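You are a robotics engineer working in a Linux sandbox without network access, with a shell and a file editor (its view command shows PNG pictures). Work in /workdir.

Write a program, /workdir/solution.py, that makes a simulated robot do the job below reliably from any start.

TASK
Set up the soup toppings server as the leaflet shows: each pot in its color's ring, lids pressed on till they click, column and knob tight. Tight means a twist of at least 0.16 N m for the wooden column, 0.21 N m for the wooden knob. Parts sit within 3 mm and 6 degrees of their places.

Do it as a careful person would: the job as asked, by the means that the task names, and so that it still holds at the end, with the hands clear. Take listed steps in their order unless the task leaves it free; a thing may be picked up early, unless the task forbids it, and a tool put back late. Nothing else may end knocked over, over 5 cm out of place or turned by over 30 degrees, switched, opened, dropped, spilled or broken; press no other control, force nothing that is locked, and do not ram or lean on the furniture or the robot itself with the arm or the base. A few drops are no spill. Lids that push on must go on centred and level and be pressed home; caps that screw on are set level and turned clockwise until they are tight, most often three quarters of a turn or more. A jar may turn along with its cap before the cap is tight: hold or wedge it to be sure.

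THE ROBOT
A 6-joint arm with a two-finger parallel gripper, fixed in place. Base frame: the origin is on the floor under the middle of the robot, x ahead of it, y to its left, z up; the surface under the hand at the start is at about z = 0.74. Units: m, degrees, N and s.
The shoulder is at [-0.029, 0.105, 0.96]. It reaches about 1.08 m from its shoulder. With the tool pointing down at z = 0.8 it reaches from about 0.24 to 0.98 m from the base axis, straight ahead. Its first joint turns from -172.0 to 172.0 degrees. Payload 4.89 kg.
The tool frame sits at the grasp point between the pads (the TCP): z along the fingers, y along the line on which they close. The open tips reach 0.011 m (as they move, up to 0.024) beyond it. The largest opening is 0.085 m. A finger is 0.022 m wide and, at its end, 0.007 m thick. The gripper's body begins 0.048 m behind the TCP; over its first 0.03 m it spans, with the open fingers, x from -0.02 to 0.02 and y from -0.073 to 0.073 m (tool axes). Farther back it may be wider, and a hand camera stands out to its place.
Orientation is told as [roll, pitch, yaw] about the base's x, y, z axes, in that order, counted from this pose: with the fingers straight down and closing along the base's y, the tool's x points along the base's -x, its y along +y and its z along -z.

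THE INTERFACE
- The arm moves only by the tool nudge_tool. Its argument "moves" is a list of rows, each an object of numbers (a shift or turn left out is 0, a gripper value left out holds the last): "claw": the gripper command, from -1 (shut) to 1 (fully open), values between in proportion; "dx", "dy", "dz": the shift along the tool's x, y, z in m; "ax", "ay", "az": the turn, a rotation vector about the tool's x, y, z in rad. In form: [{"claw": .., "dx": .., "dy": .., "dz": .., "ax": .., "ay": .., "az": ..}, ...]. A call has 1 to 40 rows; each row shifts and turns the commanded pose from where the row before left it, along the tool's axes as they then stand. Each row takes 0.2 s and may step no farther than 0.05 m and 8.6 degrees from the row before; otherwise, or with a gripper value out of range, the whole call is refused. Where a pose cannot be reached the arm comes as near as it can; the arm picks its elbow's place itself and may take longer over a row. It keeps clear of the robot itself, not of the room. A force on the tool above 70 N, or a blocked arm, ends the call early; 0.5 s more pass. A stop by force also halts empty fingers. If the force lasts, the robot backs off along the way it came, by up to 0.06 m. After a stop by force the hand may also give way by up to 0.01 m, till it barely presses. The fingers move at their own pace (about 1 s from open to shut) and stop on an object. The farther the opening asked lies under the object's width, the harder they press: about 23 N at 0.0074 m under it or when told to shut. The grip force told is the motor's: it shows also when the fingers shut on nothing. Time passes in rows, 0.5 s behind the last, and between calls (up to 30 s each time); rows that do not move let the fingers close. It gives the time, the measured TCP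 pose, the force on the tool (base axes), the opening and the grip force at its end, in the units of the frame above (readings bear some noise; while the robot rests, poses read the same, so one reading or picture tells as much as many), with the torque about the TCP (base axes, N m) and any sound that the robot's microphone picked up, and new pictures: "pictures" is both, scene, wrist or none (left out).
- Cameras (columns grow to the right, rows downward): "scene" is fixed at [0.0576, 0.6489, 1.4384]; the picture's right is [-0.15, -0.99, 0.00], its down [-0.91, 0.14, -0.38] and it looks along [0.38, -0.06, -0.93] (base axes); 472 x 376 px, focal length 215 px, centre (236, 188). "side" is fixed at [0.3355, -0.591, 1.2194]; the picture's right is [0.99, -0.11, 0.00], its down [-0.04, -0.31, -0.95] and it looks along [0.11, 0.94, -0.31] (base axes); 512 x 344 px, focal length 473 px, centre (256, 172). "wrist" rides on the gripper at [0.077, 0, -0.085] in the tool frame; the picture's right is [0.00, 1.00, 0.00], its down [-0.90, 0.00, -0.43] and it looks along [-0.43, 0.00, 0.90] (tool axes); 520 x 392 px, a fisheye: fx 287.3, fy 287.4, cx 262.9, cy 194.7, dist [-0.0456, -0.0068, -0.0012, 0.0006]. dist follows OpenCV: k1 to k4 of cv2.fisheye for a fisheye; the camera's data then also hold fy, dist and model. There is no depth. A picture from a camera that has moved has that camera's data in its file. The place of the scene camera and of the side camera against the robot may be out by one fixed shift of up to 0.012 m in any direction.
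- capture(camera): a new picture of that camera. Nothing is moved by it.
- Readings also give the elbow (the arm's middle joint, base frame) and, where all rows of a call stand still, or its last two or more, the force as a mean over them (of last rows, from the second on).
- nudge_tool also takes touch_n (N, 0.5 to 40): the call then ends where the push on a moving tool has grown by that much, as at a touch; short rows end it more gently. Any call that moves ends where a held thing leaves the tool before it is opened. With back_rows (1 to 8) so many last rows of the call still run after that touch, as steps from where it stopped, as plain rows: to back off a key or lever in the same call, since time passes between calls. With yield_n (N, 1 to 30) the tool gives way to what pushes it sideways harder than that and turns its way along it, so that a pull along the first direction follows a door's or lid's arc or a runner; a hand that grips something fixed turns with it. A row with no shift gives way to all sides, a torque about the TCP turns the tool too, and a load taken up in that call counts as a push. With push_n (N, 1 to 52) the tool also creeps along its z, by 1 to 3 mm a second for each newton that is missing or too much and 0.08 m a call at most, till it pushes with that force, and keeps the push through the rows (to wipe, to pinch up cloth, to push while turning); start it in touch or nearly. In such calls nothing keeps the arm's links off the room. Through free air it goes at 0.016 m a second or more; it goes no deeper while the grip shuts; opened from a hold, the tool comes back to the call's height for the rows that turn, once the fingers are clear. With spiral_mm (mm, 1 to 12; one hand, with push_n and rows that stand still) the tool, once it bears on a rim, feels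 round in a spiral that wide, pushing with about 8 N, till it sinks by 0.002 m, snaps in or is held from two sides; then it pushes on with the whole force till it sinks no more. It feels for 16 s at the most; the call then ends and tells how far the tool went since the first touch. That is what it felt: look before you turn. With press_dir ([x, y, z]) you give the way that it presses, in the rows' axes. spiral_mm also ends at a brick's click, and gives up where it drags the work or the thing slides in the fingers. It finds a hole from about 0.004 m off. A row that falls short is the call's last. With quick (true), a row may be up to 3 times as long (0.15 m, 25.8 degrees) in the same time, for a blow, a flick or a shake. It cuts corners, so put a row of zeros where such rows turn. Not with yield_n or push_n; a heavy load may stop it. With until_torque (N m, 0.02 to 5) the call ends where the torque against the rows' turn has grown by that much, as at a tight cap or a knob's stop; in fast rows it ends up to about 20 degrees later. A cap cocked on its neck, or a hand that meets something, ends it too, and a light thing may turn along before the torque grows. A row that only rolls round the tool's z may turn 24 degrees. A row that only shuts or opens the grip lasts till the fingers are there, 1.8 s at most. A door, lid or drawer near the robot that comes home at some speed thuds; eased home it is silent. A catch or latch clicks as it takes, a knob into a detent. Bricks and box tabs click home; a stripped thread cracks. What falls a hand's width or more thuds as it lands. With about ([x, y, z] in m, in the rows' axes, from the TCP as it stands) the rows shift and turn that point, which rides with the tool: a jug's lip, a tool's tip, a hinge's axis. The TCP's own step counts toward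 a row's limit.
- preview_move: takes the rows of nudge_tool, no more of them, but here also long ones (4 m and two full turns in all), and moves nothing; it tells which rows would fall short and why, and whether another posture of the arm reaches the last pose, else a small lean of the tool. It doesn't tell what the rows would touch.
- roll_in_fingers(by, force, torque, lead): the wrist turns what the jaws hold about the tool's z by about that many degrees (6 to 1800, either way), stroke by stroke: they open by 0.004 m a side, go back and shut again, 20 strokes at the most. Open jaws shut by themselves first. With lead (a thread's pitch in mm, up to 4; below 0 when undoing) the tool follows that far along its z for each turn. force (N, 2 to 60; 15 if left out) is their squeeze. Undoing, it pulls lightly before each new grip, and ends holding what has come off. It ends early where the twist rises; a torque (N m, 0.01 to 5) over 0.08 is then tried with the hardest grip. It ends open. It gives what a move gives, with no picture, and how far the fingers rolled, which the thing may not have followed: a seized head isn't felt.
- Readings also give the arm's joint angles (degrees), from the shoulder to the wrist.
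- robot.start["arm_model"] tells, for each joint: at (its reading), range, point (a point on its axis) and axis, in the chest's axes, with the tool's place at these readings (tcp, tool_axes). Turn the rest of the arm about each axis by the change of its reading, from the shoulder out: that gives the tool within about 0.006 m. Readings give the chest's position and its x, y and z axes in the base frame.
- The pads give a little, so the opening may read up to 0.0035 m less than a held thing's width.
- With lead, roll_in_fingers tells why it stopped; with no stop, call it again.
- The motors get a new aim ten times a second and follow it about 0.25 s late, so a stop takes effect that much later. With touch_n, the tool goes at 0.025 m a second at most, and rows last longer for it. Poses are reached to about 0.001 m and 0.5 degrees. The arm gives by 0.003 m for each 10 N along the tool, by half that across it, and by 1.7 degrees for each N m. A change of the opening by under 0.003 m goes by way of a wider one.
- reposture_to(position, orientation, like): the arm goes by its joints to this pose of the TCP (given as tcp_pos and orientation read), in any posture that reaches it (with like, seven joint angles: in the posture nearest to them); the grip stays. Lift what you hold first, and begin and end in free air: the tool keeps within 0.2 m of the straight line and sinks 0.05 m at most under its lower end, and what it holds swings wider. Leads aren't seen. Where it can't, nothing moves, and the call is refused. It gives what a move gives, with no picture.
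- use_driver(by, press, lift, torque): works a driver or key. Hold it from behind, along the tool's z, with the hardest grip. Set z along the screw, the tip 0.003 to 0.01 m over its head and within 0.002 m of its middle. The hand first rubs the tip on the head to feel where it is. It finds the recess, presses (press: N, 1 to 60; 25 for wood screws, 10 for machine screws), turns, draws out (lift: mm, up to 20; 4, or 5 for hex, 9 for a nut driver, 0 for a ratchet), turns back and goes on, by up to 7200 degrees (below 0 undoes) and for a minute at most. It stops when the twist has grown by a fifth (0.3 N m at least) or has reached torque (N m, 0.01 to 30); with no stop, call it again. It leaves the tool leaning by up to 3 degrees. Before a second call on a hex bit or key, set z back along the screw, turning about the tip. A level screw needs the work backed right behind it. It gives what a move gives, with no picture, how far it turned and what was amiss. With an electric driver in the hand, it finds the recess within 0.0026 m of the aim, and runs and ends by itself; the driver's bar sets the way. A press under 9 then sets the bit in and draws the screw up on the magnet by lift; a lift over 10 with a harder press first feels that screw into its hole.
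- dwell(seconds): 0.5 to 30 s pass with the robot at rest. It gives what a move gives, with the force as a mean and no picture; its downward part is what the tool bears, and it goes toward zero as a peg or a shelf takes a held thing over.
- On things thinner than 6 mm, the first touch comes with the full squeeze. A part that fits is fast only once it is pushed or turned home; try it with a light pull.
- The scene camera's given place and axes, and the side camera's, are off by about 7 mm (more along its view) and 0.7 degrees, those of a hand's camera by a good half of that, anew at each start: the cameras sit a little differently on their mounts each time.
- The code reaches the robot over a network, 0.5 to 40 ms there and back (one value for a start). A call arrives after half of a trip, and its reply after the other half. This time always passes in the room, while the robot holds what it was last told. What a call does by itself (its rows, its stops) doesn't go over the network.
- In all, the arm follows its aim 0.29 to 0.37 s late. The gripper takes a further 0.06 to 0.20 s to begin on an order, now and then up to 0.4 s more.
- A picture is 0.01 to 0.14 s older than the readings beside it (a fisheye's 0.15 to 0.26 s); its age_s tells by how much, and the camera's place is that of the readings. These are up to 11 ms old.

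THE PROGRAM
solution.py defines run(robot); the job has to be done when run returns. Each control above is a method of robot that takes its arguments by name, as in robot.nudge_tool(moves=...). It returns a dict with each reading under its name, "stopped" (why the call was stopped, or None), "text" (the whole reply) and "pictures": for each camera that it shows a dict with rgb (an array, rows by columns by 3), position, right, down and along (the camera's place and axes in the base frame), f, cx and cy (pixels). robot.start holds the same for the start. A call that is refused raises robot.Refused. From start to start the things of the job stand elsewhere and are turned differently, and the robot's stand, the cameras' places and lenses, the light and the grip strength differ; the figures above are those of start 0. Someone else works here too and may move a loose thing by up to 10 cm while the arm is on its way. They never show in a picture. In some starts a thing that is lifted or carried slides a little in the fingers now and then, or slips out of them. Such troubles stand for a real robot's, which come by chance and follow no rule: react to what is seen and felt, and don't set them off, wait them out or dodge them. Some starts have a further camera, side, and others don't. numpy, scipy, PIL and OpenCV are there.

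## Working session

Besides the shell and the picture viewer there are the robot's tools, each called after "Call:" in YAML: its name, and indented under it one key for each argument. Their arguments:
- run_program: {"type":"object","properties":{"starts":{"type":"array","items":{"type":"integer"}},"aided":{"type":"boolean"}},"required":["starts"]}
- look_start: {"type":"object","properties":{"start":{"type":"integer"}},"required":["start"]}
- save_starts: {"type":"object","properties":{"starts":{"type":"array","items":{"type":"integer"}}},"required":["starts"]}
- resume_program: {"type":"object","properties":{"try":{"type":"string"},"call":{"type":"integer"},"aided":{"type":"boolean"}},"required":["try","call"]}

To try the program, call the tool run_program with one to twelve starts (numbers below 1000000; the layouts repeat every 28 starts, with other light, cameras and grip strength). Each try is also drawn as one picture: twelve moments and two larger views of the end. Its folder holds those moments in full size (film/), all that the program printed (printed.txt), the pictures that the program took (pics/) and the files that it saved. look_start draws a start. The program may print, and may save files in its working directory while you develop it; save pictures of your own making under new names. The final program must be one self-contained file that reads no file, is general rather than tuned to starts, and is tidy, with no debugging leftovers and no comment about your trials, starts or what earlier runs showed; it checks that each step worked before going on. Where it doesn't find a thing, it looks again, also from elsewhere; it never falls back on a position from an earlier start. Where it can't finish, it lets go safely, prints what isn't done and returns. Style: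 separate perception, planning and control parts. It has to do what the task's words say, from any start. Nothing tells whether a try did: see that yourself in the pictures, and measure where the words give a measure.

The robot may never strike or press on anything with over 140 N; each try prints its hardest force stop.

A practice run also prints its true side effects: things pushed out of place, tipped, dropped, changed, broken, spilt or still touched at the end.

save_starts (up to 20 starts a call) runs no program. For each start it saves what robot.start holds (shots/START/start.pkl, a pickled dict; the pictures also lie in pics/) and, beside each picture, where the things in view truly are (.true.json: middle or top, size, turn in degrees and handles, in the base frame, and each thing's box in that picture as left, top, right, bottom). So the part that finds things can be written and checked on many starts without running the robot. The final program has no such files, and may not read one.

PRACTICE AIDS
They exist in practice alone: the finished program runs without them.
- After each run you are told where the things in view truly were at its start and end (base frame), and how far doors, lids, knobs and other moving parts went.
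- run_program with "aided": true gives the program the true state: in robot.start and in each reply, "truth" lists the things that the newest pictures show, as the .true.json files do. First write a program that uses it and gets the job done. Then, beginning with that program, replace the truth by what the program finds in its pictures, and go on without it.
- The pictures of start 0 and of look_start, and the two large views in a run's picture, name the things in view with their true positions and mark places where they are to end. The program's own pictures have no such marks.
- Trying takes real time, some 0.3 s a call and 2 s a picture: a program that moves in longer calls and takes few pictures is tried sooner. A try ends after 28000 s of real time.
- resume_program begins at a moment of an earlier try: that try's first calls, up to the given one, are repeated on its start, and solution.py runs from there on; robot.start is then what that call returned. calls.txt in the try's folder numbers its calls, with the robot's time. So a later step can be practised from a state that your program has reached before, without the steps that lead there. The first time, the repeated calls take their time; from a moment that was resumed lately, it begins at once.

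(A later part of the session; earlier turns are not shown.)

```bash
cd /workdir && cat src/k_lookout.py src/m_task.py
```

```text
# ======================================================================================
# Task: looking round
# ======================================================================================

SURVEY_HEIGHT = 1.06
# Distance from the robot, and bearing from the server's.
SURVEY_STOPS = [(0.45, -14), (0.45, -44), (0.68, -46), (0.80, -32), (0.80, -15),
                (0.80, 15), (0.80, 32), (0.68, 46), (0.45, 44), (0.45, 14)]
# Yaw from the server's bearing, pitch, roll and distance.
CALIBRATION_STOPS = [(-110, 10, 0, 0.29), (-50, 25, 0, 0.25), (0, -10, 0, 0.27), (0, 10, 20, 0.28),
                     (50, 25, 0, 0.30), (110, 10, -15, 0.26)]


class Lookout:
    """Takes the hand, with its camera, from place to place, and keeps the scene up to date."""

    def __init__(self, arm):
        self.arm = arm
        self.scene = Scene(shift(*arm.pose[:2, 3], TABLE_GUESS + SLAB_HEIGHT))
        self.planner = Planner(arm.kinematics, self.scene)
        self.held = self.hold = None    # the part in the hand, and its pose in the tool frame

    def note_hold(self, part=None, hold=None):
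        self.held, self.hold, self.arm.carrying = part, hold, part is not None

    def bearing_of(self, point):
        return bearing(point - self.arm.kinematics.origin)

    def travel(self, goal, opening=None):
        """Goes to the goal by a clear way; the last leg starts afresh from the measured pose."""
        widest = max(self.arm.opening, opening or 0.0)
        corners = self.planner.route(self.arm.pose, goal, widest, self.held, self.hold)
        if corners is None:
            raise Trouble("no clear way for the hand")
        corners = [pose for pose, before in zip(corners, [self.arm.pose] + corners)
                   if not np.allclose(pose, before, atol=1e-4)] or [goal]
        stopped = len(corners) > 1 and self.arm.move(*corners[:-1], opening=opening)
        if stopped or self.arm.move(goal, step=0.035, opening=opening):
            raise Trouble(f"the hand was stopped on its way: {self.arm.reading['stopped']}")
        if self.held and self.arm.opening < HANDLING[self.held.kind].width - 0.004:
            raise Dropped("the fingers are empty")

    def look_from(self, pose, opening=None):
        self.travel(pose, opening)
        return self.arm.view()

    def look_at(self, point, stops):
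        """Views of the point; each stop is a yaw from its bearing, a pitch, a roll and a distance."""
        opening, views = None if self.held else FULL_OPENING, []
        for yaw, pitch, roll, distance in stops:
            pose = self.planner.viewpoint(point, self.bearing_of(point) + yaw, distance, FULL_OPENING, pitch, roll)
            if pose is not None:
                views.append(self.look_from(pose, opening))
        return views

    def high_pose(self, distance, direction, yaw=0.0, height=SURVEY_HEIGHT):
        xy = (self.arm.kinematics.origin + distance * heading(direction))[:2]
        return tool_pose((*xy, height), direction + yaw)

    def sweep(self, yaw=0.0, height=SURVEY_HEIGHT):
        """Views of the whole table."""
        middle = self.bearing_of(place_of(self.scene.server))
        poses = [self.high_pose(distance, middle + aside, yaw, height) for distance, aside in SURVEY_STOPS]
        return [self.look_from(pose, FULL_OPENING) for pose in poses if self.planner.is_free(pose, FULL_OPENING)]

    def sweeps(self):
        """Ever new sets of views of the table, lower than the first and from other sides."""
        for yaw, height in ((35, 0.96), (-35, 0.98), (0, 0.93)):
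            yield self.sweep(yaw, height)

    def spot_server(self, guess):
        """The server's rough pose, sought from high up: first where it is guessed, then farther round."""
        for aside, distance in ((0, 0.5), (0, 0.62), (-30, 0.5), (30, 0.5), (60, 0.5), (-60, 0.5)):
            view = self.look_from(self.high_pose(distance, self.bearing_of(guess) + aside))
            pose, score = find_server(view, self.scene.table)
            if score > 0.15:
                return pose
        raise Trouble("the server is not to be seen")

    def survey(self):
        """Finds the server, the leaflet and the parts, and fits the hand camera's mount."""
        arm, scene = self.arm, self.scene
        guess, _ = find_server(View(arm.robot.start["pictures"]["scene"]), TABLE_GUESS)
        arm.move(raised(arm.pose, max(SURVEY_HEIGHT - arm.pose[2, 3], 0)), opening=FULL_OPENING)
        scene.server = self.spot_server(place_of(arm.pose if guess is None else guess))
        views = self.sweep()
        facing = self.bearing_of(place_of(scene.server))
        scene.leaflet = find_leaflet(views, scene.server, facing)
        scene.server = fit_server(scene.server, showing(views, scene.server), ())
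        views += self.look_at(place_of(scene.server), CALIBRATION_STOPS)
        scene.server, arm.mount = calibrate(scene.server, showing(views, scene.server))
        for view in views:
            view.mount = arm.mount
        scene.leaflet = find_leaflet(views, scene.server, facing)
        if not self.add_parts(views, COUNTS):
            self.add_parts(views + next(self.sweeps()), COUNTS)

    def add_parts(self, views, kinds):
        """Looks in the views for the parts that are not yet known; returns whether all are known now."""
        scene = self.scene
        plan = Plan(place_of(scene.server), 0.72)
        for kind in kinds:
            missing = COUNTS[kind] - len(scene.all_of(kind))
            if missing:
                scene.parts += detect(kind, views, plan, scene, missing, fallen=kind == "knob")
                if kind == "pot":
                    name_colours(scene)
        return all(len(scene.all_of(kind)) == COUNTS[kind] for kind in kinds)

    def need_all(self, kind):
        """Makes sure that all the parts of this kind are known."""
        if len(self.scene.all_of(kind)) < COUNTS[kind] and not any(self.add_parts(v, [kind]) for v in self.sweeps()):
            raise Trouble(f"a {kind} is not to be seen")

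    def search(self, part, near):
        """Finds a part anew that is not where it was: first round the given place, then on the whole table."""
        spot = np.r_[near[:2], self.scene.table]
        nearby = self.look_at(spot, [(-45, 0, 0, 0.32), (0, 5, 0, 0.36), (45, 0, 0, 0.32), (0, -15, 0, 0.30)])
        plans = Plan(spot, 0.2), Plan(place_of(self.scene.server), 0.72)
        for views, plan in zip(itertools.chain([nearby], self.sweeps()), (plans[0], *[plans[1]] * 3)):
            found = detect(part.kind, views, plan, self.scene, 1, without=part, fallen=True)
            if found and (part.kind != "pot" or has_colour(found[0], part.colour, self.scene.solids(part))):
                part.pose, part.views, part.in_holder = found[0].pose, found[0].views, found[0].in_holder
                return
        raise Trouble(f"the {part.name} is not to be seen")

    def check_server(self, view):
        """Whether the server is still where it was; if not, it is measured anew."""
        scene = self.scene

        def others():
            held = solids_of(self.held.body, self.arm.pose @ self.hold) if self.held else []
            return [solid for part in scene.parts if part.placed for solid in solids_of(part.body, part.pose)] + held

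        if server_is_at(scene.server, view, others()):
            return True
        scene.move_server(self.spot_server(place_of(scene.server)))
        views = self.look_at(place_of(scene.server), [(-50, 10, 0, 0.36), (0, 0, 0, 0.34), (50, 10, 0, 0.36)])
        scene.move_server(fit_server(scene.server, views, others()))
        return False


# ======================================================================================
# Task: handling the parts
# ======================================================================================

# Where a part is tried, one place after the other, if it does not go in at once.
SEARCH_PATTERN = [np.zeros(3)] + [r * heading(a) for r, first in ((0.001, 0), (0.002, 30))
                                  for a in first + np.array([0, 180, 60, 240, 120, 300])]


class Fitter(Lookout):
    """Takes a part, sets it in its place, and makes sure that it sits there."""

    ATTEMPTS = 6

    def install(self, part, seat_in_server):
        """Brings the part to its seat, which is given in the server's frame."""
        for attempt in range(self.ATTEMPTS):
            try:
                turned = self.pick_up(part, self.scene.server @ seat_in_server)
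                self.set_in(seat_in_server @ turned)
                if self.check_seated(part):
                    return
                print(f"The {part.name} does not sit right; taking it again.")
            except Dropped:
                print(f"The {part.name} slipped out of the fingers; looking for it.")
                self.note_hold()
                part.pose = shift(*self.arm.pose[:2, 3], self.scene.table)
                self.search(part, place_of(part.pose))
        raise Trouble(f"the {part.name} does not stay in its place")

    def pick_up(self, part, seat):
        """Takes the part so that it can go to its seat; returns how it will be turned there."""
        for _ in range(3):
            grip = self.take(part, seat, on_server=True)
            if grip:
                return grip.turn
            clearing = self.planner.choose_clearing(part)
            grip = None if clearing is None else self.take(part, clearing, on_server=False)
            if not grip:
                break
            self.set_down(clearing @ grip.turn)
        raise Trouble(f"the {part.name} cannot be gripped where it is")

    def take(self, part, seat, on_server):
        """Grips and lifts the part; returns the grip, or None if none suits the seat."""
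        shunned = []
        for _ in range(self.ATTEMPTS):
            grip = self.planner.choose_grip(part, seat, self.arm.pose, shunned, on_server)
            if grip and not self.inspect(part, grip):
                print(f"The {part.name} is not where it was; looking for it.")
                self.search(part, part.middle)
                continue
            grip = self.planner.choose_grip(part, seat, self.arm.pose, shunned, on_server)
            if not grip:
                return None
            if self.grasp(part, part.pose @ grip.tool, grip.opening):
                self.lift(part, grip)
                return grip
            shunned.append(self.arm.pose[:3, 1])
        raise Trouble(f"the fingers get no hold on the {part.name}")

    def inspect(self, part, grip):
        """Measures the part from close by; returns whether it is still there."""
        approach = part.pose @ grip.tool @ shift(z=-STANDOFF)
        poses = self.planner.beside(approach, grip.opening, self.arm.pose), approach
        wide = max(grip.opening, 0.06)
        views = [self.look_from(pose, wide if self.planner.is_free(pose, wide) else grip.opening)
                 for pose in poses if pose is not None]
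        seen = examine(part, views, self.scene)
        if seen is None:
            return False
        part.pose, part.views = seen.pose, seen.views
        if part.kind == "spoon" and not part.lying:
            part.pose = read_bowl(part, views)
        if part.kind == "pot" and not part.lying:
            part.pose, _ = read_label(part, part.views, self.scene.solids(part))
        return True

    def grasp(self, part, tool, opening):
        """Goes down to the tool pose and shuts the fingers; returns whether they hold the part."""
        arm, approach = self.arm, tool @ shift(z=-STANDOFF)
        self.travel(approach, opening)
        arm.move(tool @ shift(z=-0.005), step=0.005, touch_n=3) or arm.settle(tool, within=0.0009, touch_n=4)
        if np.linalg.norm(place_of(arm.pose) - place_of(tool)) < 0.0022:
            if -0.004 < arm.set_opening(0) - HANDLING[part.kind].width < 0.003:
                return True
            arm.set_opening(opening)
        arm.move(approach, step=0.015)
        return False

    def lift(self, part, grip):
        """Takes the gripped part straight up; the pads have centred it between them."""
        off = apply(inverse(self.arm.pose), place_of(part.pose @ grip.tool))
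        self.note_hold(part, moved(inverse(grip.tool), off * (1, 0, 1)))
        if part.in_holder:
            self.scene.fixtures += solids_of(body_of(HOLDER), part.pose)
        elif part.shape.radius > 0.02 and tilt_of(part.pose) < 1 and part.lowest < self.scene.table + 0.002:
            self.scene.clearings.append(shift(*part.pose[:2, 3], self.scene.table))
        part.in_holder = part.placed = False
        part.views = []
        self.arm.move(raised(self.arm.pose, LIFT), step=0.012)

    def hover(self, seat, height):
        """Brings the held part over the seat and measures how it sits in the fingers; returns the view."""
        view = self.look_from(raised(seat, height) @ inverse(self.hold))
        self.hold, match = measure_hold(self.held, self.hold, view)
        return view

    def gap_over(self, seat):
        return (self.arm.pose @ self.hold)[2, 3] - seat[2, 3]

    def sink(self, seat, force=3.0):
        """Lowers the held part till it meets something; returns how far over the seat it then is."""
        self.arm.slide(-(max(self.gap_over(seat), 0) + 0.002 + 0.0004 * force) * UP, touch_n=force)
        return self.gap_over(seat)

    def aim_at(self, seat, height):
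        self.arm.settle(raised(seat, height) @ inverse(self.hold), point=place_of(self.hold), touch_n=5)

    def set_down(self, place):
        """Stands the held part on a free place of the table."""
        part = self.held
        self.hover(place, HOVER + 0.02)
        self.aim_at(place, 0.005)
        self.sink(place)
        self.let_go(place)
        part.views = []

    def let_go(self, pose):
        """Opens the fingers and draws the hand back; the part is left at the given pose."""
        part = self.held
        part.pose = pose
        self.note_hold()
        self.arm.set_opening(HANDLING[part.kind].release)
        self.withdraw()

    def withdraw(self):
        clear = self.arm.pose @ shift(z=-STANDOFF)
        if self.arm.move(clear, step=0.018):
            self.arm.move(clear, step=0.018)

    def set_in(self, seat_in_server):
        """Sets the held part into its seat, fastens it as it needs, and lets go."""
        part, handling = self.held, HANDLING[self.held.kind]
        for _ in range(4):
            seat = self.scene.server @ seat_in_server
            if self.check_server(self.hover(seat, handling.entry + HOVER)) and self.insert(seat):
                break
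            self.arm.move(raised(self.arm.pose, HOVER), step=0.012)
        else:
            raise Trouble(f"the {part.name} does not go into its place")
        part.pose = seat
        if handling.tight:
            self.screw_down(seat)
        if part.kind == "lid" and not self.arm.snapped:
            self.sink(seat, force=12.0)
        self.let_go(seat)
        if part.kind == "lid":
            self.press_home(part)
        part.placed = True

    def insert(self, seat):
        """Lowers the held part into its seat, feeling for the way in; returns whether it got there."""
        arm, handling = self.arm, HANDLING[self.held.kind]
        arm.sounds = ""
        for offset in SEARCH_PATTERN:
            self.aim_at(moved(seat, offset), handling.entry + 0.003)
            unloaded = arm.force()
            gap = self.sink(seat)
            if gap > handling.entry - 0.0025 and handling.tight:
                arm.run_rows([{}, {}, {}], push_n=8, spiral_mm=3)
                gap = self.gap_over(seat)
            if gap < handling.entry - 0.0025:
                break
        else:
            return False
        for _ in range(6):
            if gap < handling.thread + 0.0013 or arm.snapped:
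                return True
            aside = (arm.force() - unloaded) * (1, 1, 0)
            arm.slide(0.0003 * aside * min(1.0, 3.0 / np.linalg.norm(aside)) + 0.0005 * UP)
            gap = self.sink(seat)
        return gap < handling.thread + 0.003

    def press_home(self, lid):
        """Unless the lid has clicked, presses it with both fingertips on its rim till it does."""
        arm, opening = self.arm, 0.04
        tips = shift(z=lid.shape.height) @ POINTING_DOWN @ shift(z=-fingertip_reach(opening))
        tools = [tool for tool in lid.pose @ TURNS @ tips if arm.kinematics.reaches(raised(tool, 0.03))]
        nearest = sorted(tools, key=lambda tool: abs(arm.kinematics.roll(tool) - arm.kinematics.roll(arm.pose)))
        for tool, force in zip(nearest[::12], (25, 32, 38)):
            if arm.snapped:
                return
            self.travel(raised(tool, 0.03), opening)
            arm.settle(raised(tool, 0.011), within=0.001)
            arm.slide(-(0.015 + 0.0004 * force) * UP, touch_n=force)
            self.withdraw()
        if not arm.snapped:
            print("A lid was pressed hard but no click was heard.")

    def check_seated(self, part):
        """Whether pictures show the part on its seat; if not, its pose is the measured one."""
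        seat, others = part.pose, self.scene.solids(part)
        part.views = [self.arm.view()]
        for stops in ([(40, -10, 0, 0.24)], [(-40, -10, 0, 0.24)], []):
            pose, match = measure_seated(part, seat, part.views, others)
            off = apply(pose, part.shape.height / 2 * UP) - part.middle
            print("SEATED", part.name, np.round(off * 1000, 1), round(tilt_of(pose), 1), round(match, 2))
            if match > LOOKS[part.kind].match and np.hypot(*off[:2]) < 0.0028 and off[2] < 0.0018 and tilt_of(pose) < 4:
                return True
            part.views += self.look_at(part.middle, stops)
        part.pose, part.placed = measure(part, part.views, others).pose, False
        return False

    def regrip(self, part, angle):
        """Takes the standing part anew, upright, so that the hand can roll by as much of the angle as may be."""
        arm = self.arm
        tool = self.planner.choose_stroke(part, angle)
        arm.set_opening(HANDLING[part.kind].width + 0.014)
        arm.roll(arm.kinematics.roll(tool) - arm.kinematics.roll(arm.pose))
        arm.settle(tool, within=0.0005)
        unloaded = arm.twist(2)
        if abs(arm.set_opening(0) - HANDLING[part.kind].width) > 0.004:
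            raise Trouble(f"the fingers get no hold on the {part.name}")
        self.hold = inverse(arm.pose) @ part.pose
        return unloaded

    def screw_down(self, seat):
        """Turns the held part down its thread, stroke by stroke, and then tight."""
        arm, part, handling = self.arm, self.held, HANDLING[self.held.kind]
        turned = 0.0
        for stroke in range(14):
            part.pose = raised(seat, max(handling.thread - turned / 360 * THREAD_PITCH, 0))
            if stroke or angle_between(arm.pose[:3, 2], -UP) > 2:
                self.regrip(part, 360)
                arm.slide(-THREAD_PITCH * UP)
            before = arm.kinematics.roll(arm.pose)
            stopped = arm.roll(self.planner.roll_room(part, arm.pose, 360), until_torque=0.1)
            turned += arm.kinematics.roll(arm.pose) - before
            if stopped and turned > 0.5 * 360 * handling.thread / THREAD_PITCH:
                part.pose = seat
                if self.tighten(part):
                    return
        raise Trouble(f"the {part.name} does not get tight")

    def tighten(self, part):
        """Twists in small steps till the wrist feels well over the twist that makes the part tight."""
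        arm, tight = self.arm, HANDLING[part.kind].tight
        unloaded, most = self.regrip(part, 180), 0.0
        arm.roll(90, pace=3, until_torque=tight)
        for _ in range(30):
            twist = arm.twist(1) - unloaded
            if twist > tight:
                twist = arm.twist(5) - unloaded
                most = max(most, twist)
                if twist > tight + 0.06:
                    break
            arm.roll(2.5)
        print("TIGHT", part.name, round(most, 3), round(unloaded, 3))
        return most > tight + 0.02

    def read_seated_pot(self, pot, ring):
        """Measures where the pot stands in its ring; returns by how much its label is turned from the leaflet's way."""
        seat, others = self.scene.server @ ring, self.scene.solids(pot)
        ahead = yaw_of(seat) + 90 - self.bearing_of(pot.middle)
        for asides in ((-55, 55), (180,), (0,)):
            yaws = sorted((wrap(ahead + aside) for aside in asides), key=abs)
            pot.views += self.look_at(pot.middle, [(yaw, -15, 0, 0.2) for yaw in yaws])
            pose, _ = measure_seated(pot, seat, pot.views, others, rise=0.0)
            offset = place_of(pose) - place_of(seat)
            pot.pose = moved(seat, offset * min(0.7, RING_PLAY / (np.linalg.norm(offset) + 1e-9)))
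            pose, margin = read_label(pot, pot.views, others)
            if margin > 3:
                break
        print("LABEL", pot.name, round(wrap(yaw_of(pose) - yaw_of(seat)), 1), round(margin, 1), len(pot.views), np.round(offset * 1000, 1))
        return wrap(yaw_of(pose) - yaw_of(seat)) if margin > 1 else 0.0

    def face_label(self, pot, ring):
        """Turns a pot in its ring till its label faces the way that the leaflet shows."""
        for _ in range(4):
            error = self.read_seated_pot(pot, ring)
            if abs(error) < 3.5:
                return
            tool = self.planner.choose_stroke(pot, error)
            if self.grasp(pot, tool, HANDLING["pot"].width + 0.01):
                self.arm.roll(self.planner.roll_room(pot, tool, error), pace=10)
                self.arm.set_opening(HANDLING["pot"].release)
                self.withdraw()
            if not self.check_seated(pot):
                self.install(pot, ring)


# ======================================================================================
# Task: the leaflet's steps
# ======================================================================================

class Assembly(Fitter):
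    """The steps of the leaflet, in its order."""

    def easiest(self, kind, seat_of):
        """Of the loose parts of this kind, the one that can be gripped best."""
        def cost(part):
            grip = self.planner.choose_grip(part, self.scene.server @ seat_of(part), self.arm.pose)
            return grip.cost if grip else np.inf

        self.need_all(kind)
        return min(self.scene.loose(kind), key=cost)

    def set_pots(self):
        def ring_of(pot):
            return RING_PLACES[list(HUES).index(pot.colour)]

        for _ in range(COUNTS["pot"]):
            pot = self.easiest("pot", ring_of)
            self.install(pot, ring_of(pot))
            self.face_label(pot, ring_of(pot))

    def press_on_lids(self):
        for pot in self.scene.all_of("pot"):
            seat = inverse(self.scene.server) @ raised(pot.pose, LID_SEAT)
            self.install(self.easiest("lid", lambda _: seat), seat)

    def stack(self, kind):
        self.need_all(kind)
        self.install(self.scene.all_of(kind)[0], shift(z=STACK_SEATS[kind]))

    def set_spoons(self):
        for socket in SOCKET_PLACES:
            self.install(self.easiest("spoon", lambda _: socket), socket)

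    def steps(self):
        return [("finding the parts", self.survey),
                ("the pots in their rings", self.set_pots),
                ("the lids on the pots", self.press_on_lids),
                ("the column", lambda: self.stack("column")),
                ("the dish", lambda: self.stack("dish")),
                ("the knob", lambda: self.stack("knob")),
                ("the spoons in their sockets", self.set_spoons)]

    def stand_clear(self):
        """Sets down whatever is in the hand, and takes the hand up and away from the server."""
        if self.held:
            on_its_thread = HANDLING[self.held.kind].tight and self.gap_over(self.held.pose) < 0.015
            clearing = None if on_its_thread else self.planner.choose_clearing(self.held)
            if clearing is None:
                self.sink(shift(z=self.scene.table))
                self.let_go(self.arm.pose @ self.hold)
            else:
                self.set_down(clearing @ turn("z", yaw_of(self.arm.pose @ self.hold)))
        self.travel(self.high_pose(0.42, self.bearing_of(place_of(self.scene.server))))


def run(robot):
    job = Assembly(Arm(robot))
    steps = job.steps()
    for done, (name, step) in enumerate(steps):
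        try:
            step()
        except (Trouble, robot.Refused) as trouble:
            print(f"Stopped: {trouble}. Not done: {', '.join(name for name, _ in steps[done:])}.")
            break
        print(f"Done: {name}.")
    try:
        job.stand_clear()
    except (Trouble, robot.Refused) as trouble:
        print(f"The hand could not be taken clear: {trouble}.")
```

```bash
cd /workdir && cat build.sh dbg.sh var.sh dbg_head.py variant.py tr.sh dev.py; echo ------; cat t_bowl.py t_lid.py t_rim.py t_sp.py; ls runs | tail -30
```

```text
#!/bin/bash
cd /workdir; cat src/[a-z]_*.py > solution.py; cp solution.py sol.py
#!/bin/bash
cd /workdir; ./build.sh; cat dbg_head.py >> solution.py; python3 -m py_compile solution.py
#!/bin/bash
# usage: var.sh "{0:'A',...}"
cd /workdir; ./dbg.sh
python3 - "$1" >> solution.py <<'P'
import sys,pickle
V=eval(sys.argv[1]); print('VARIANT=',V); print('STARTS=',list(V))
print('HOMES=np.array(',[[round(float(x),4) for x in pickle.load(open(f'shots/{s}/start.pkl','rb'))['tcp_pos']] for s in V],')')
P
cat variant.py >> solution.py; python3 -m py_compile solution.py


# ---- development wrapper
import pickle, time, traceback
class LogRobot:
    def __init__(s,r): s.r=r; s.start=r.start; s.Refused=r.Refused; s.n=0; s.f=open('trace.txt','w'); s.pics=0; s.t0=time.time()
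    def __getattr__(s,name):
        def f(**kw):
            import sys
            d=getattr(s.r,name)(**kw); s.n+=1
            fr=sys._getframe(1); st=[]
            while fr and fr.f_code.co_name not in ('run','_run'):
                st.append(fr.f_code.co_name); fr=fr.f_back
            st=[x for x in st if x not in('call','run_rows','<lambda>','<listcomp>')][:4][::-1]
            o={k:v for k,v in kw.items() if k not in('moves','pictures')}
            if d.get('pictures'):
                s.pics+=1
            print(f"#{s.n} t{d['t']} W{time.time()-s.t0:.0f} {'>'.join(st)} r{len(kw.get('moves',[]))} {o if o else ''} {d['tcp_pos']} {d['orientation']} F{d.get('mean force',d['force'])} T{d['ft_torque']} w{d['gripper_width']}",'PIC' if d.get('pictures') else '',(d['stopped'] or '').split(';')[0].replace('the force on the tool changed by as much as was asked','touch'),d.get('heard') or '',file=s.f,flush=True)
            return d
        return f
import builtins
def print(*a,**k):
    if 'file' in k: return builtins.print(*a,**k)
    builtins.print('   >>',*a,file=ROBOT.f,flush=True)
    if not (isinstance(a[0],str) and a[0].isupper()) and not str(a[0]).startswith('Done'): builtins.print(f'#{ROBOT.n}',*a)
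def dump(name,*things):
    import zlib
    def pack(x):
        if isinstance(x,View): return ('view',cv2.imencode('.png',x.rgb)[1],{k:v for k,v in x.__dict__.items() if k not in('rgb','image','free')})
        if isinstance(x,Part): return ('part',{k:pack(v) for k,v in x.__dict__.items()})
        if isinstance(x,Scene): return ('scene',x.server,x.leaflet,[pack(dataclasses.replace(p,views=[])) for p in x.parts],[p for _,p in x.fixtures],x.clearings)
        if isinstance(x,list): return [pack(y) for y in x]
        return x
    pickle.dump([pack(t) for t in things],open(f'd{ROBOT.n:04d}_{name}.pkl','wb'))
_examine=examine
def examine(part,views,scene):
    dump('examine',part,views,scene); s=_examine(part,views,scene)
    print('EXAMINE',part.name,np.round(place_of(part.pose),4),'NONE' if s is None else f'{np.round((place_of(s.pose)-place_of(part.pose))*1000,1)} t{tilt_of(s.pose):.0f} m{s.match:.2f}')
    return s
_measure_hold=measure_hold
def measure_hold(part,hold,view):
    dump('hold',part,hold,view); h,m=_measure_hold(part,hold,view)
    print('HOLD',part.name,np.round((place_of(h)-place_of(hold))*1000,1),f'{angle_between(h[:3,2],hold[:3,2]):.1f} m{m:.2f}')
    return h,m
_detect=detect
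def detect(kind,views,plan,scene,count,without=None,fallen=False):
    if kind=='pot' or without is not None or len(scene.parts)>=17 and kind!='knob' or any(p.placed for p in scene.parts): dump('detect_'+kind,views,scene,without)
    f=_detect(kind,views,plan,scene,count,without,fallen)
    print('DETECT',kind,count,[f'{np.round(place_of(p.pose),3)} t{tilt_of(p.pose):.0f} m{p.match:.2f}' for p in f])
    return f
_measure_seated=measure_seated
def measure_seated(part,seat,views,others,**k):
    dump('seated',part,seat,views); return _measure_seated(part,seat,views,others,**k)
_choose=Planner.choose_grip
def _choose_grip(self,part,seat,present,shunned=(),on_server=True):
    import sys
    g=_choose(self,part,seat,present,shunned,on_server)
    if sys._getframe(1).f_code.co_name=='take': print('GRIP',part.name,g and f'cost {g.cost:.1f} pitch {angle_between(g.tool[:3,2],-UP):.0f} open {g.opening:.3f} turn {yaw_of(g.turn):.0f}')
    return g
Planner.choose_grip=_choose_grip
_run=run
def run(robot):
    global ROBOT
    ROBOT=LogRobot(robot)
    try: _run(ROBOT)
    except Exception: builtins.print(traceback.format_exc()[-1200:])
    builtins.print(f'calls {ROBOT.n} pics {ROBOT.pics} cpu {time.process_time():.0f} wall {time.time()-ROBOT.t0:.0f}')
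import os
def _steps(self):
    here=np.round(self.arm.robot.start['tcp_pos'],3); builtins.print('cwd',os.getcwd())
    v=VARIANT.get(STARTS[np.argmin(np.linalg.norm(HOMES-here,axis=1))],'C')
    def few_pots():
        def ring_of(pot): return RING_PLACES[list(HUES).index(pot.colour)]
        for _ in range(2):
            pot=self.easiest('pot',ring_of); self.install(pot,ring_of(pot)); self.face_label(pot,ring_of(pot))
            seat=inverse(self.scene.server)@raised(pot.pose,LID_SEAT)
            self.install(self.easiest('lid',lambda _:seat),seat)
    all=_all_steps(self)
    return dict(A=[all[0],('few',few_pots)],B=[all[0]]+all[3:6],C=[all[0],all[6]])[v]
_all_steps=Assembly.steps
Assembly.steps=_steps
#!/bin/bash
# tr.sh run_start from to : compact trace
awk -v a=$2 -v b=$3 '/^#/{n=substr($1,2)+0} n>=a&&n<=b' runs/$1/trace.txt | sed -E "s/ t[0-9.]+ W[0-9]+ / /; s/[a-z_]+>([a-z_]+>[a-z_]+>[a-z_]+) /\1 /; s/, /,/g; s/\{'([a-z_]+)': ([0-9.]+)\}/\1=\2/; s/stopped in row/row/; s/ +/ /g; s/>move//; s/ r[0-9]+ / /" | cut -c1-${4:-190}
from sol import *
import pickle, json, glob
from mont import mont
R0=np.diag([-1.,1,-1])
def toolpose(r): return frame(r['tcp_pos'],Rotation.from_euler('xyz',r['orientation'],degrees=True).as_matrix()@R0)
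def mkview(r,mount=None): return View(r['pictures']['wrist'],toolpose(r),r['gripper_width'],mount)
def overlay(view,items,scale=3,size=None,others=(),centre=None):
    im=cv2.resize(view.rgb[:,:,::-1],None,fx=scale,fy=scale,interpolation=cv2.INTER_CUBIC)
    allp=[]
    for body,pose in items:
        p,_=visible_edges(body,pose,view,others,0.002)
        uv=(view.project(p)+0.5)*scale-0.5; allp.append(uv)
        for u in uv: cv2.circle(im,(int(u[0]*16),int(u[1]*16)),10,(255,255,0),-1,cv2.LINE_AA,4)
    if size:
        allp=np.concatenate(allp)
        c=(allp.min(0)+allp.max(0))/2 if len(allp) else (view.project(place_of(items[0][1]))*scale)
        if centre is not None: c=view.project(np.array(centre,float))*scale
        M=np.float32([[1,0,int(size/2-c[0])],[0,1,int(size/2-c[1])]])
        im=cv2.warpAffine(im,M,(size,size))
    return im
def fit_dims(make,x0,views,sig,blurs=(2,1.5,1,0.7,0.7),**kw):
    """make(x)->(body,pose). dims through numeric derivative of unfiltered edge points"""
    x=np.array(x0,float);sig=np.array(sig,float)
    for blur in blurs:
        N=np.diag(1/sig**2);data=[]
        body,pose=make(x)
        for v in views:
            p,t=visible_edges(body,pose,v,(),0.0015)
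            if len(p)<4: continue
            pr=EdgeProbe(v,p,t,np.ceil(2.5*blur+1),kw.get('contrast',10))
            def allpts(b,po):
                return np.concatenate([apply(po@l,s.edges(apply(inverse(po@l),v.eye),0.0015)[0]) for s,l in b if s.rims or s.sides])
            from scipy.spatial import cKDTree
            J=[]
            for i in range(len(x)):
                y=x.copy();y[i]+=1e-3;q=allpts(*make(y));_,j=cKDTree(q).query(p)
                J.append(np.clip(np.sum((q[j]-p)*pr.gain,1)/1e-3,-10,10))
            data.append((pr,np.array(J).T))
        ch=np.zeros(len(x))
        for _ in range(15):
            A=N.copy();b=-(x-x0)/sig**2
            for pr,J in data:
                t,w=pr.pull(J@ch,blur);A+=(J.T*w)@J/2;b+=(J.T*w)@t/2
            ch=np.linalg.solve(A,b)
        x=x+ch
    return x,np.sqrt(np.diag(np.linalg.inv(A)))
def truth(s):
    th={}
    for c in ['scene','side','wrist']:
        for t in json.load(open(f'shots/{s%28}/pics/000_{c}.true.json'))['things']: th[(t['name'],tuple(t['centre']))]=t
    return list(th.values())
SURV=[1,2,3,4,5,6,7,8,9,10,11,12,15,16,19,21]
def survey(s,mount=None):
    log=pickle.load(open(glob.glob(f'runs/01[12]_start{s}/log.pkl')[0],'rb'))
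    return [mkview(d,mount) for n,k,d in log if d.get('pictures')]
def tpose(t):
    return shift(*t['centre'])@turn('z',t['yaw'])
def tserver(s):
    t=[t for t in truth(s) if 'server' in t['name']][0]
    return shift(*t['centre'][:2],.762)@turn('z',t['yaw'])
def mstr(m): return f"{np.round(m[:3,3]*1000,1)} {np.round(np.degrees(Rotation.from_matrix(m[:3,:3]).as_rotvec()),2)}"
np.set_printoptions(suppress=True,linewidth=200,precision=4)
def unpack(x):
    if isinstance(x,list): return [unpack(y) for y in x]
    if isinstance(x,tuple) and x and isinstance(x[0],str):
        if x[0]=='view':
            v=View.__new__(View);v.__dict__.update(x[2]);v.rgb=cv2.imdecode(x[1],1);v.image=cv2.GaussianBlur(v.rgb.astype(np.float32),(0,0),0.6);return v
        if x[0]=='part': return Part(**{k:unpack(v) for k,v in x[1].items()})
        if x[0]=='scene': return Scene(x[1],x[2],unpack(x[3]),[(HOLDER,p) for p in x[4]],x[5])
    return x
def load(pattern):
    return unpack(pickle.load(open(sorted(glob.glob(pattern))[0],'rb')))
------
from dev import *
from scipy.optimize import minimize
D=[]
for f in sorted(glob.glob('runs/015_start1[012]/d*_examine.pkl')):
    part,views,sc=load(f); s=examine(part,views,sc); D.append((shift(*place_of(s.pose)),views))
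def sil(pose,view,x,n=32):
    A=pose[:3,:3]*x[:3]/1000; c=apply(pose,np.array([0,x[3],x[4]])/1000); e=np.linalg.solve(A,view.eye-c); d=np.linalg.norm(e)
    R=swing(UP,e); ring=circle(1.0,count=n)
    return (ring@R.T*np.sqrt(1-1/d**2)+e/d**2)@A.T+c, unit(np.cross(UP,ring)@R.T@A.T)
def sup(pose,views,x,blur):
    t=0
    for v in views:
        p,tg=sil(pose,v,x); t+=EdgeProbe(v,p,tg,4,6.0).support(np.zeros(len(p)),blur)/len(p)
    return t/len(views)
x=np.array([11.5,2.5,15.5,-1.5,99.5])
for y in (-1.5,1.5):
    x[3]=y; print(y,np.mean([sup(p@turn('z',-45),v,x,1.5) for p,v in D]))
x[3]=max((-1.5,1.5),key=lambda y:np.mean([sup(p@turn('z',-45),v,np.r_[x[:3],y,x[4]],1.5) for p,v in D]))
for blur in (1.5,1.0):
    r=minimize(lambda x:-np.mean([sup(p@turn('z',-45),v,x,blur) for p,v in D]),x,method='Nelder-Mead',options=dict(maxfev=250,initial_simplex=np.r_[[x],x+np.eye(5)*0.8]));x=r.x;print(x,-r.fun)
for p,v in D:
    yaws=np.arange(0,360,3); s=np.array([sup(p@turn('z',y),v,x,1.2) for y in yaws]); s=sum(np.roll(s,k) for k in range(-2,3))/5
    i=np.argmax(s); print(wrap(yaws[i]),round(s[i],2),round(s[np.abs(wrap(yaws-yaws[i]))>90].max(),2))
from dev import *
from scipy.optimize import minimize
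def rimsup(pose,v,r,h,far=None):
    ring=circle(1.0,count=72); p=apply(pose,ring*r/1000+h/1000*UP); t=np.cross(UP,ring)@pose[:3,:3].T
    k=v.shows(p)
    if far is not None: k&=((ring@pose[:3,:3].T)@unit((v.eye-place_of(pose))*(1,1,0)))>0.5
    return EdgeProbe(v,p[k],t[k],4,10.).support(np.zeros(k.sum()),1.2)/max(k.sum(),1)
sets={'seated':[],'table':[],'hold':[]}
for f in sorted(glob.glob('runs/015_start[1456]/d*_seated.pkl')):
    part,seat,views=load(f)
    if part.kind=='lid': sets['seated'].append((seat,views[0]))
for f in sorted(glob.glob('runs/015_start[1456]/d*_examine.pkl')):
    part,views,sc=load(f)
    if part.kind=='lid':
        s=examine(part,views,sc); print(place_of(s.pose),round(s.match,2),end='; ')
        sets['table']+=[(s.pose,v) for v in views]
for f in sorted(glob.glob('runs/015_start[1456]/d*_hold.pkl')):
    part,hold,v=load(f)
    if part.kind=='lid': sets['hold'].append((hold,v.from_tool()))
print()
for n,D in sets.items():
    for r,h in ((28.6,11.3),(17.7,11.3)):
        R=np.arange(r-1.2,r+1.3,0.3);H=np.arange(7,13,0.5)
        g=np.array([[np.mean([rimsup(p,v,a,b) for p,v in D]) for b in H] for a in R]); i,j=np.unravel_index(g.argmax(),g.shape)
        print(n,round(R[i],1),H[j],g.max().round(2),end=' | ')
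    H=np.arange(-4,4,0.5); g=[np.mean([rimsup(p,v,29.2,b,True) for p,v in D]) for b in H]; print('foot',H[np.argmax(g)],np.max(g).round(2))
from dev import *
def rimsup(pose,v,r,h,others=()):
    ring=circle(1.0,count=72); p=apply(pose,ring*r/1000+h/1000*UP); t=np.cross(UP,ring)@pose[:3,:3].T
    k=v.shows(p)
    return EdgeProbe(v,p[k],t[k],4,10.).support(np.zeros(k.sum()),1.2)/max(k.sum(),1)
for kind,rims in (('pot',((25,47),(22.6,48))),('dish',((50,22),)),('column',((12,105),))):
    D=[]
    for f in sorted(glob.glob('runs/015_start*/d*_seated.pkl')):
        part,seat,views=load(f)
        if part.kind==kind and (len(views)==3 or kind=='column'):
            pose,_=measure_seated(part,seat,views,[],rise=0) if kind!='column' else (seat,0)
            D+=[(pose,v) for v in views]
    D=D[:30]
    for r,h in rims:
        R=np.arange(r-.9,r+1,0.3);H=np.arange(h-2.5,h+2.1,0.5)
        g=np.array([[np.mean([rimsup(p,v,a,b) for p,v in D]) for b in H] for a in R]); i,j=np.unravel_index(g.argmax(),g.shape)
        print(kind,len(D),round(R[i],1),H[j],g.max().round(2),g[i].round(2))
from dev import *
import sol,os,time
CAL=pickle.load(open('calib.pkl','rb'))
def data():
    for run,s in [('014',0),('014',3)]:
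        views,sc,_=load(f'runs/{run}_start{s}/d*_detect_pot.pkl')
        sc=load(f'runs/{run}_start{s}/d*_examine.pkl')[2]
        sc.parts=[p for p in sc.parts if p.kind not in('spoon','knob')]
        yield s,views,sc
    for s in [1,2,4,6,7,9,11,16,21]:
        S,m=CAL[s];V=survey(s,m)
        S,L,P=pickle.load(open(f'v/scene{s}.pkl','rb'))
        yield s,V,Scene(S,L,[Part(k,p,c) for k,p,c in P if k not in('spoon','knob')])
def quad(plan,mos,inner,outer):
    off=plan.offsets(outer); ang=np.degrees(np.arctan2(off[...,1],off[...,0])); band=plan.band(inner,outer)
    return [plan.mean(mos,band&(np.abs(wrap(ang-a))<=45)) for a in range(0,360,90)]
for s,views,sc in data():
    plan=Plan(place_of(sc.server),0.72)
    allowed=free_cells('spoon',views,plan,sc,None)
    masked=[v.masked(sc.solids()) for v in views]
    T=[np.array(t['centre'][:2]) for t in truth(s) if 'spoon' in t['name']]
    line=f'{s}'
    for name,feat in (('dk',darkness),('dw',dark_wood)):
        F=[feat(v) for v in masked]
        mos=[plan.mosaic(masked,F,sc.table+0.004+h) for h in (0.01,0.022)]
        for q in (0,1):
            c=[np.clip(plan.mean(m,plan.band(0,0.007))-(np.max(quad(plan,m,0.012,0.022),axis=0) if q else plan.mean(m,plan.band(0.012,0.022))),0,1) for m in mos]
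            score=(np.mean(c,0)+np.min(c,0))/2
            pk=plan.peaks(score*allowed,0.03,0.02,40)
            ranks=[next((i for i,p in enumerate(pk) if np.linalg.norm(plan.xy[p]-t)<0.009),99) for t in T]
            line+=f' | {name}{q} {sorted(ranks)} {min(score[pk[r]] if r<99 else 0 for r in ranks):.2f}'
    print(line,flush=True)
011_start2
011_start3
011_start4
012_start10
012_start11
012_start12
012_start15
012_start16
012_start19
012_start21
012_start5
012_start6
012_start7
012_start8
012_start9
013_start0
014_start0
014_start3
015_start1
015_start10
015_start11
015_start12
015_start2
015_start21
015_start4
015_start5
015_start6
015_start7
015_start8
015_start9
```

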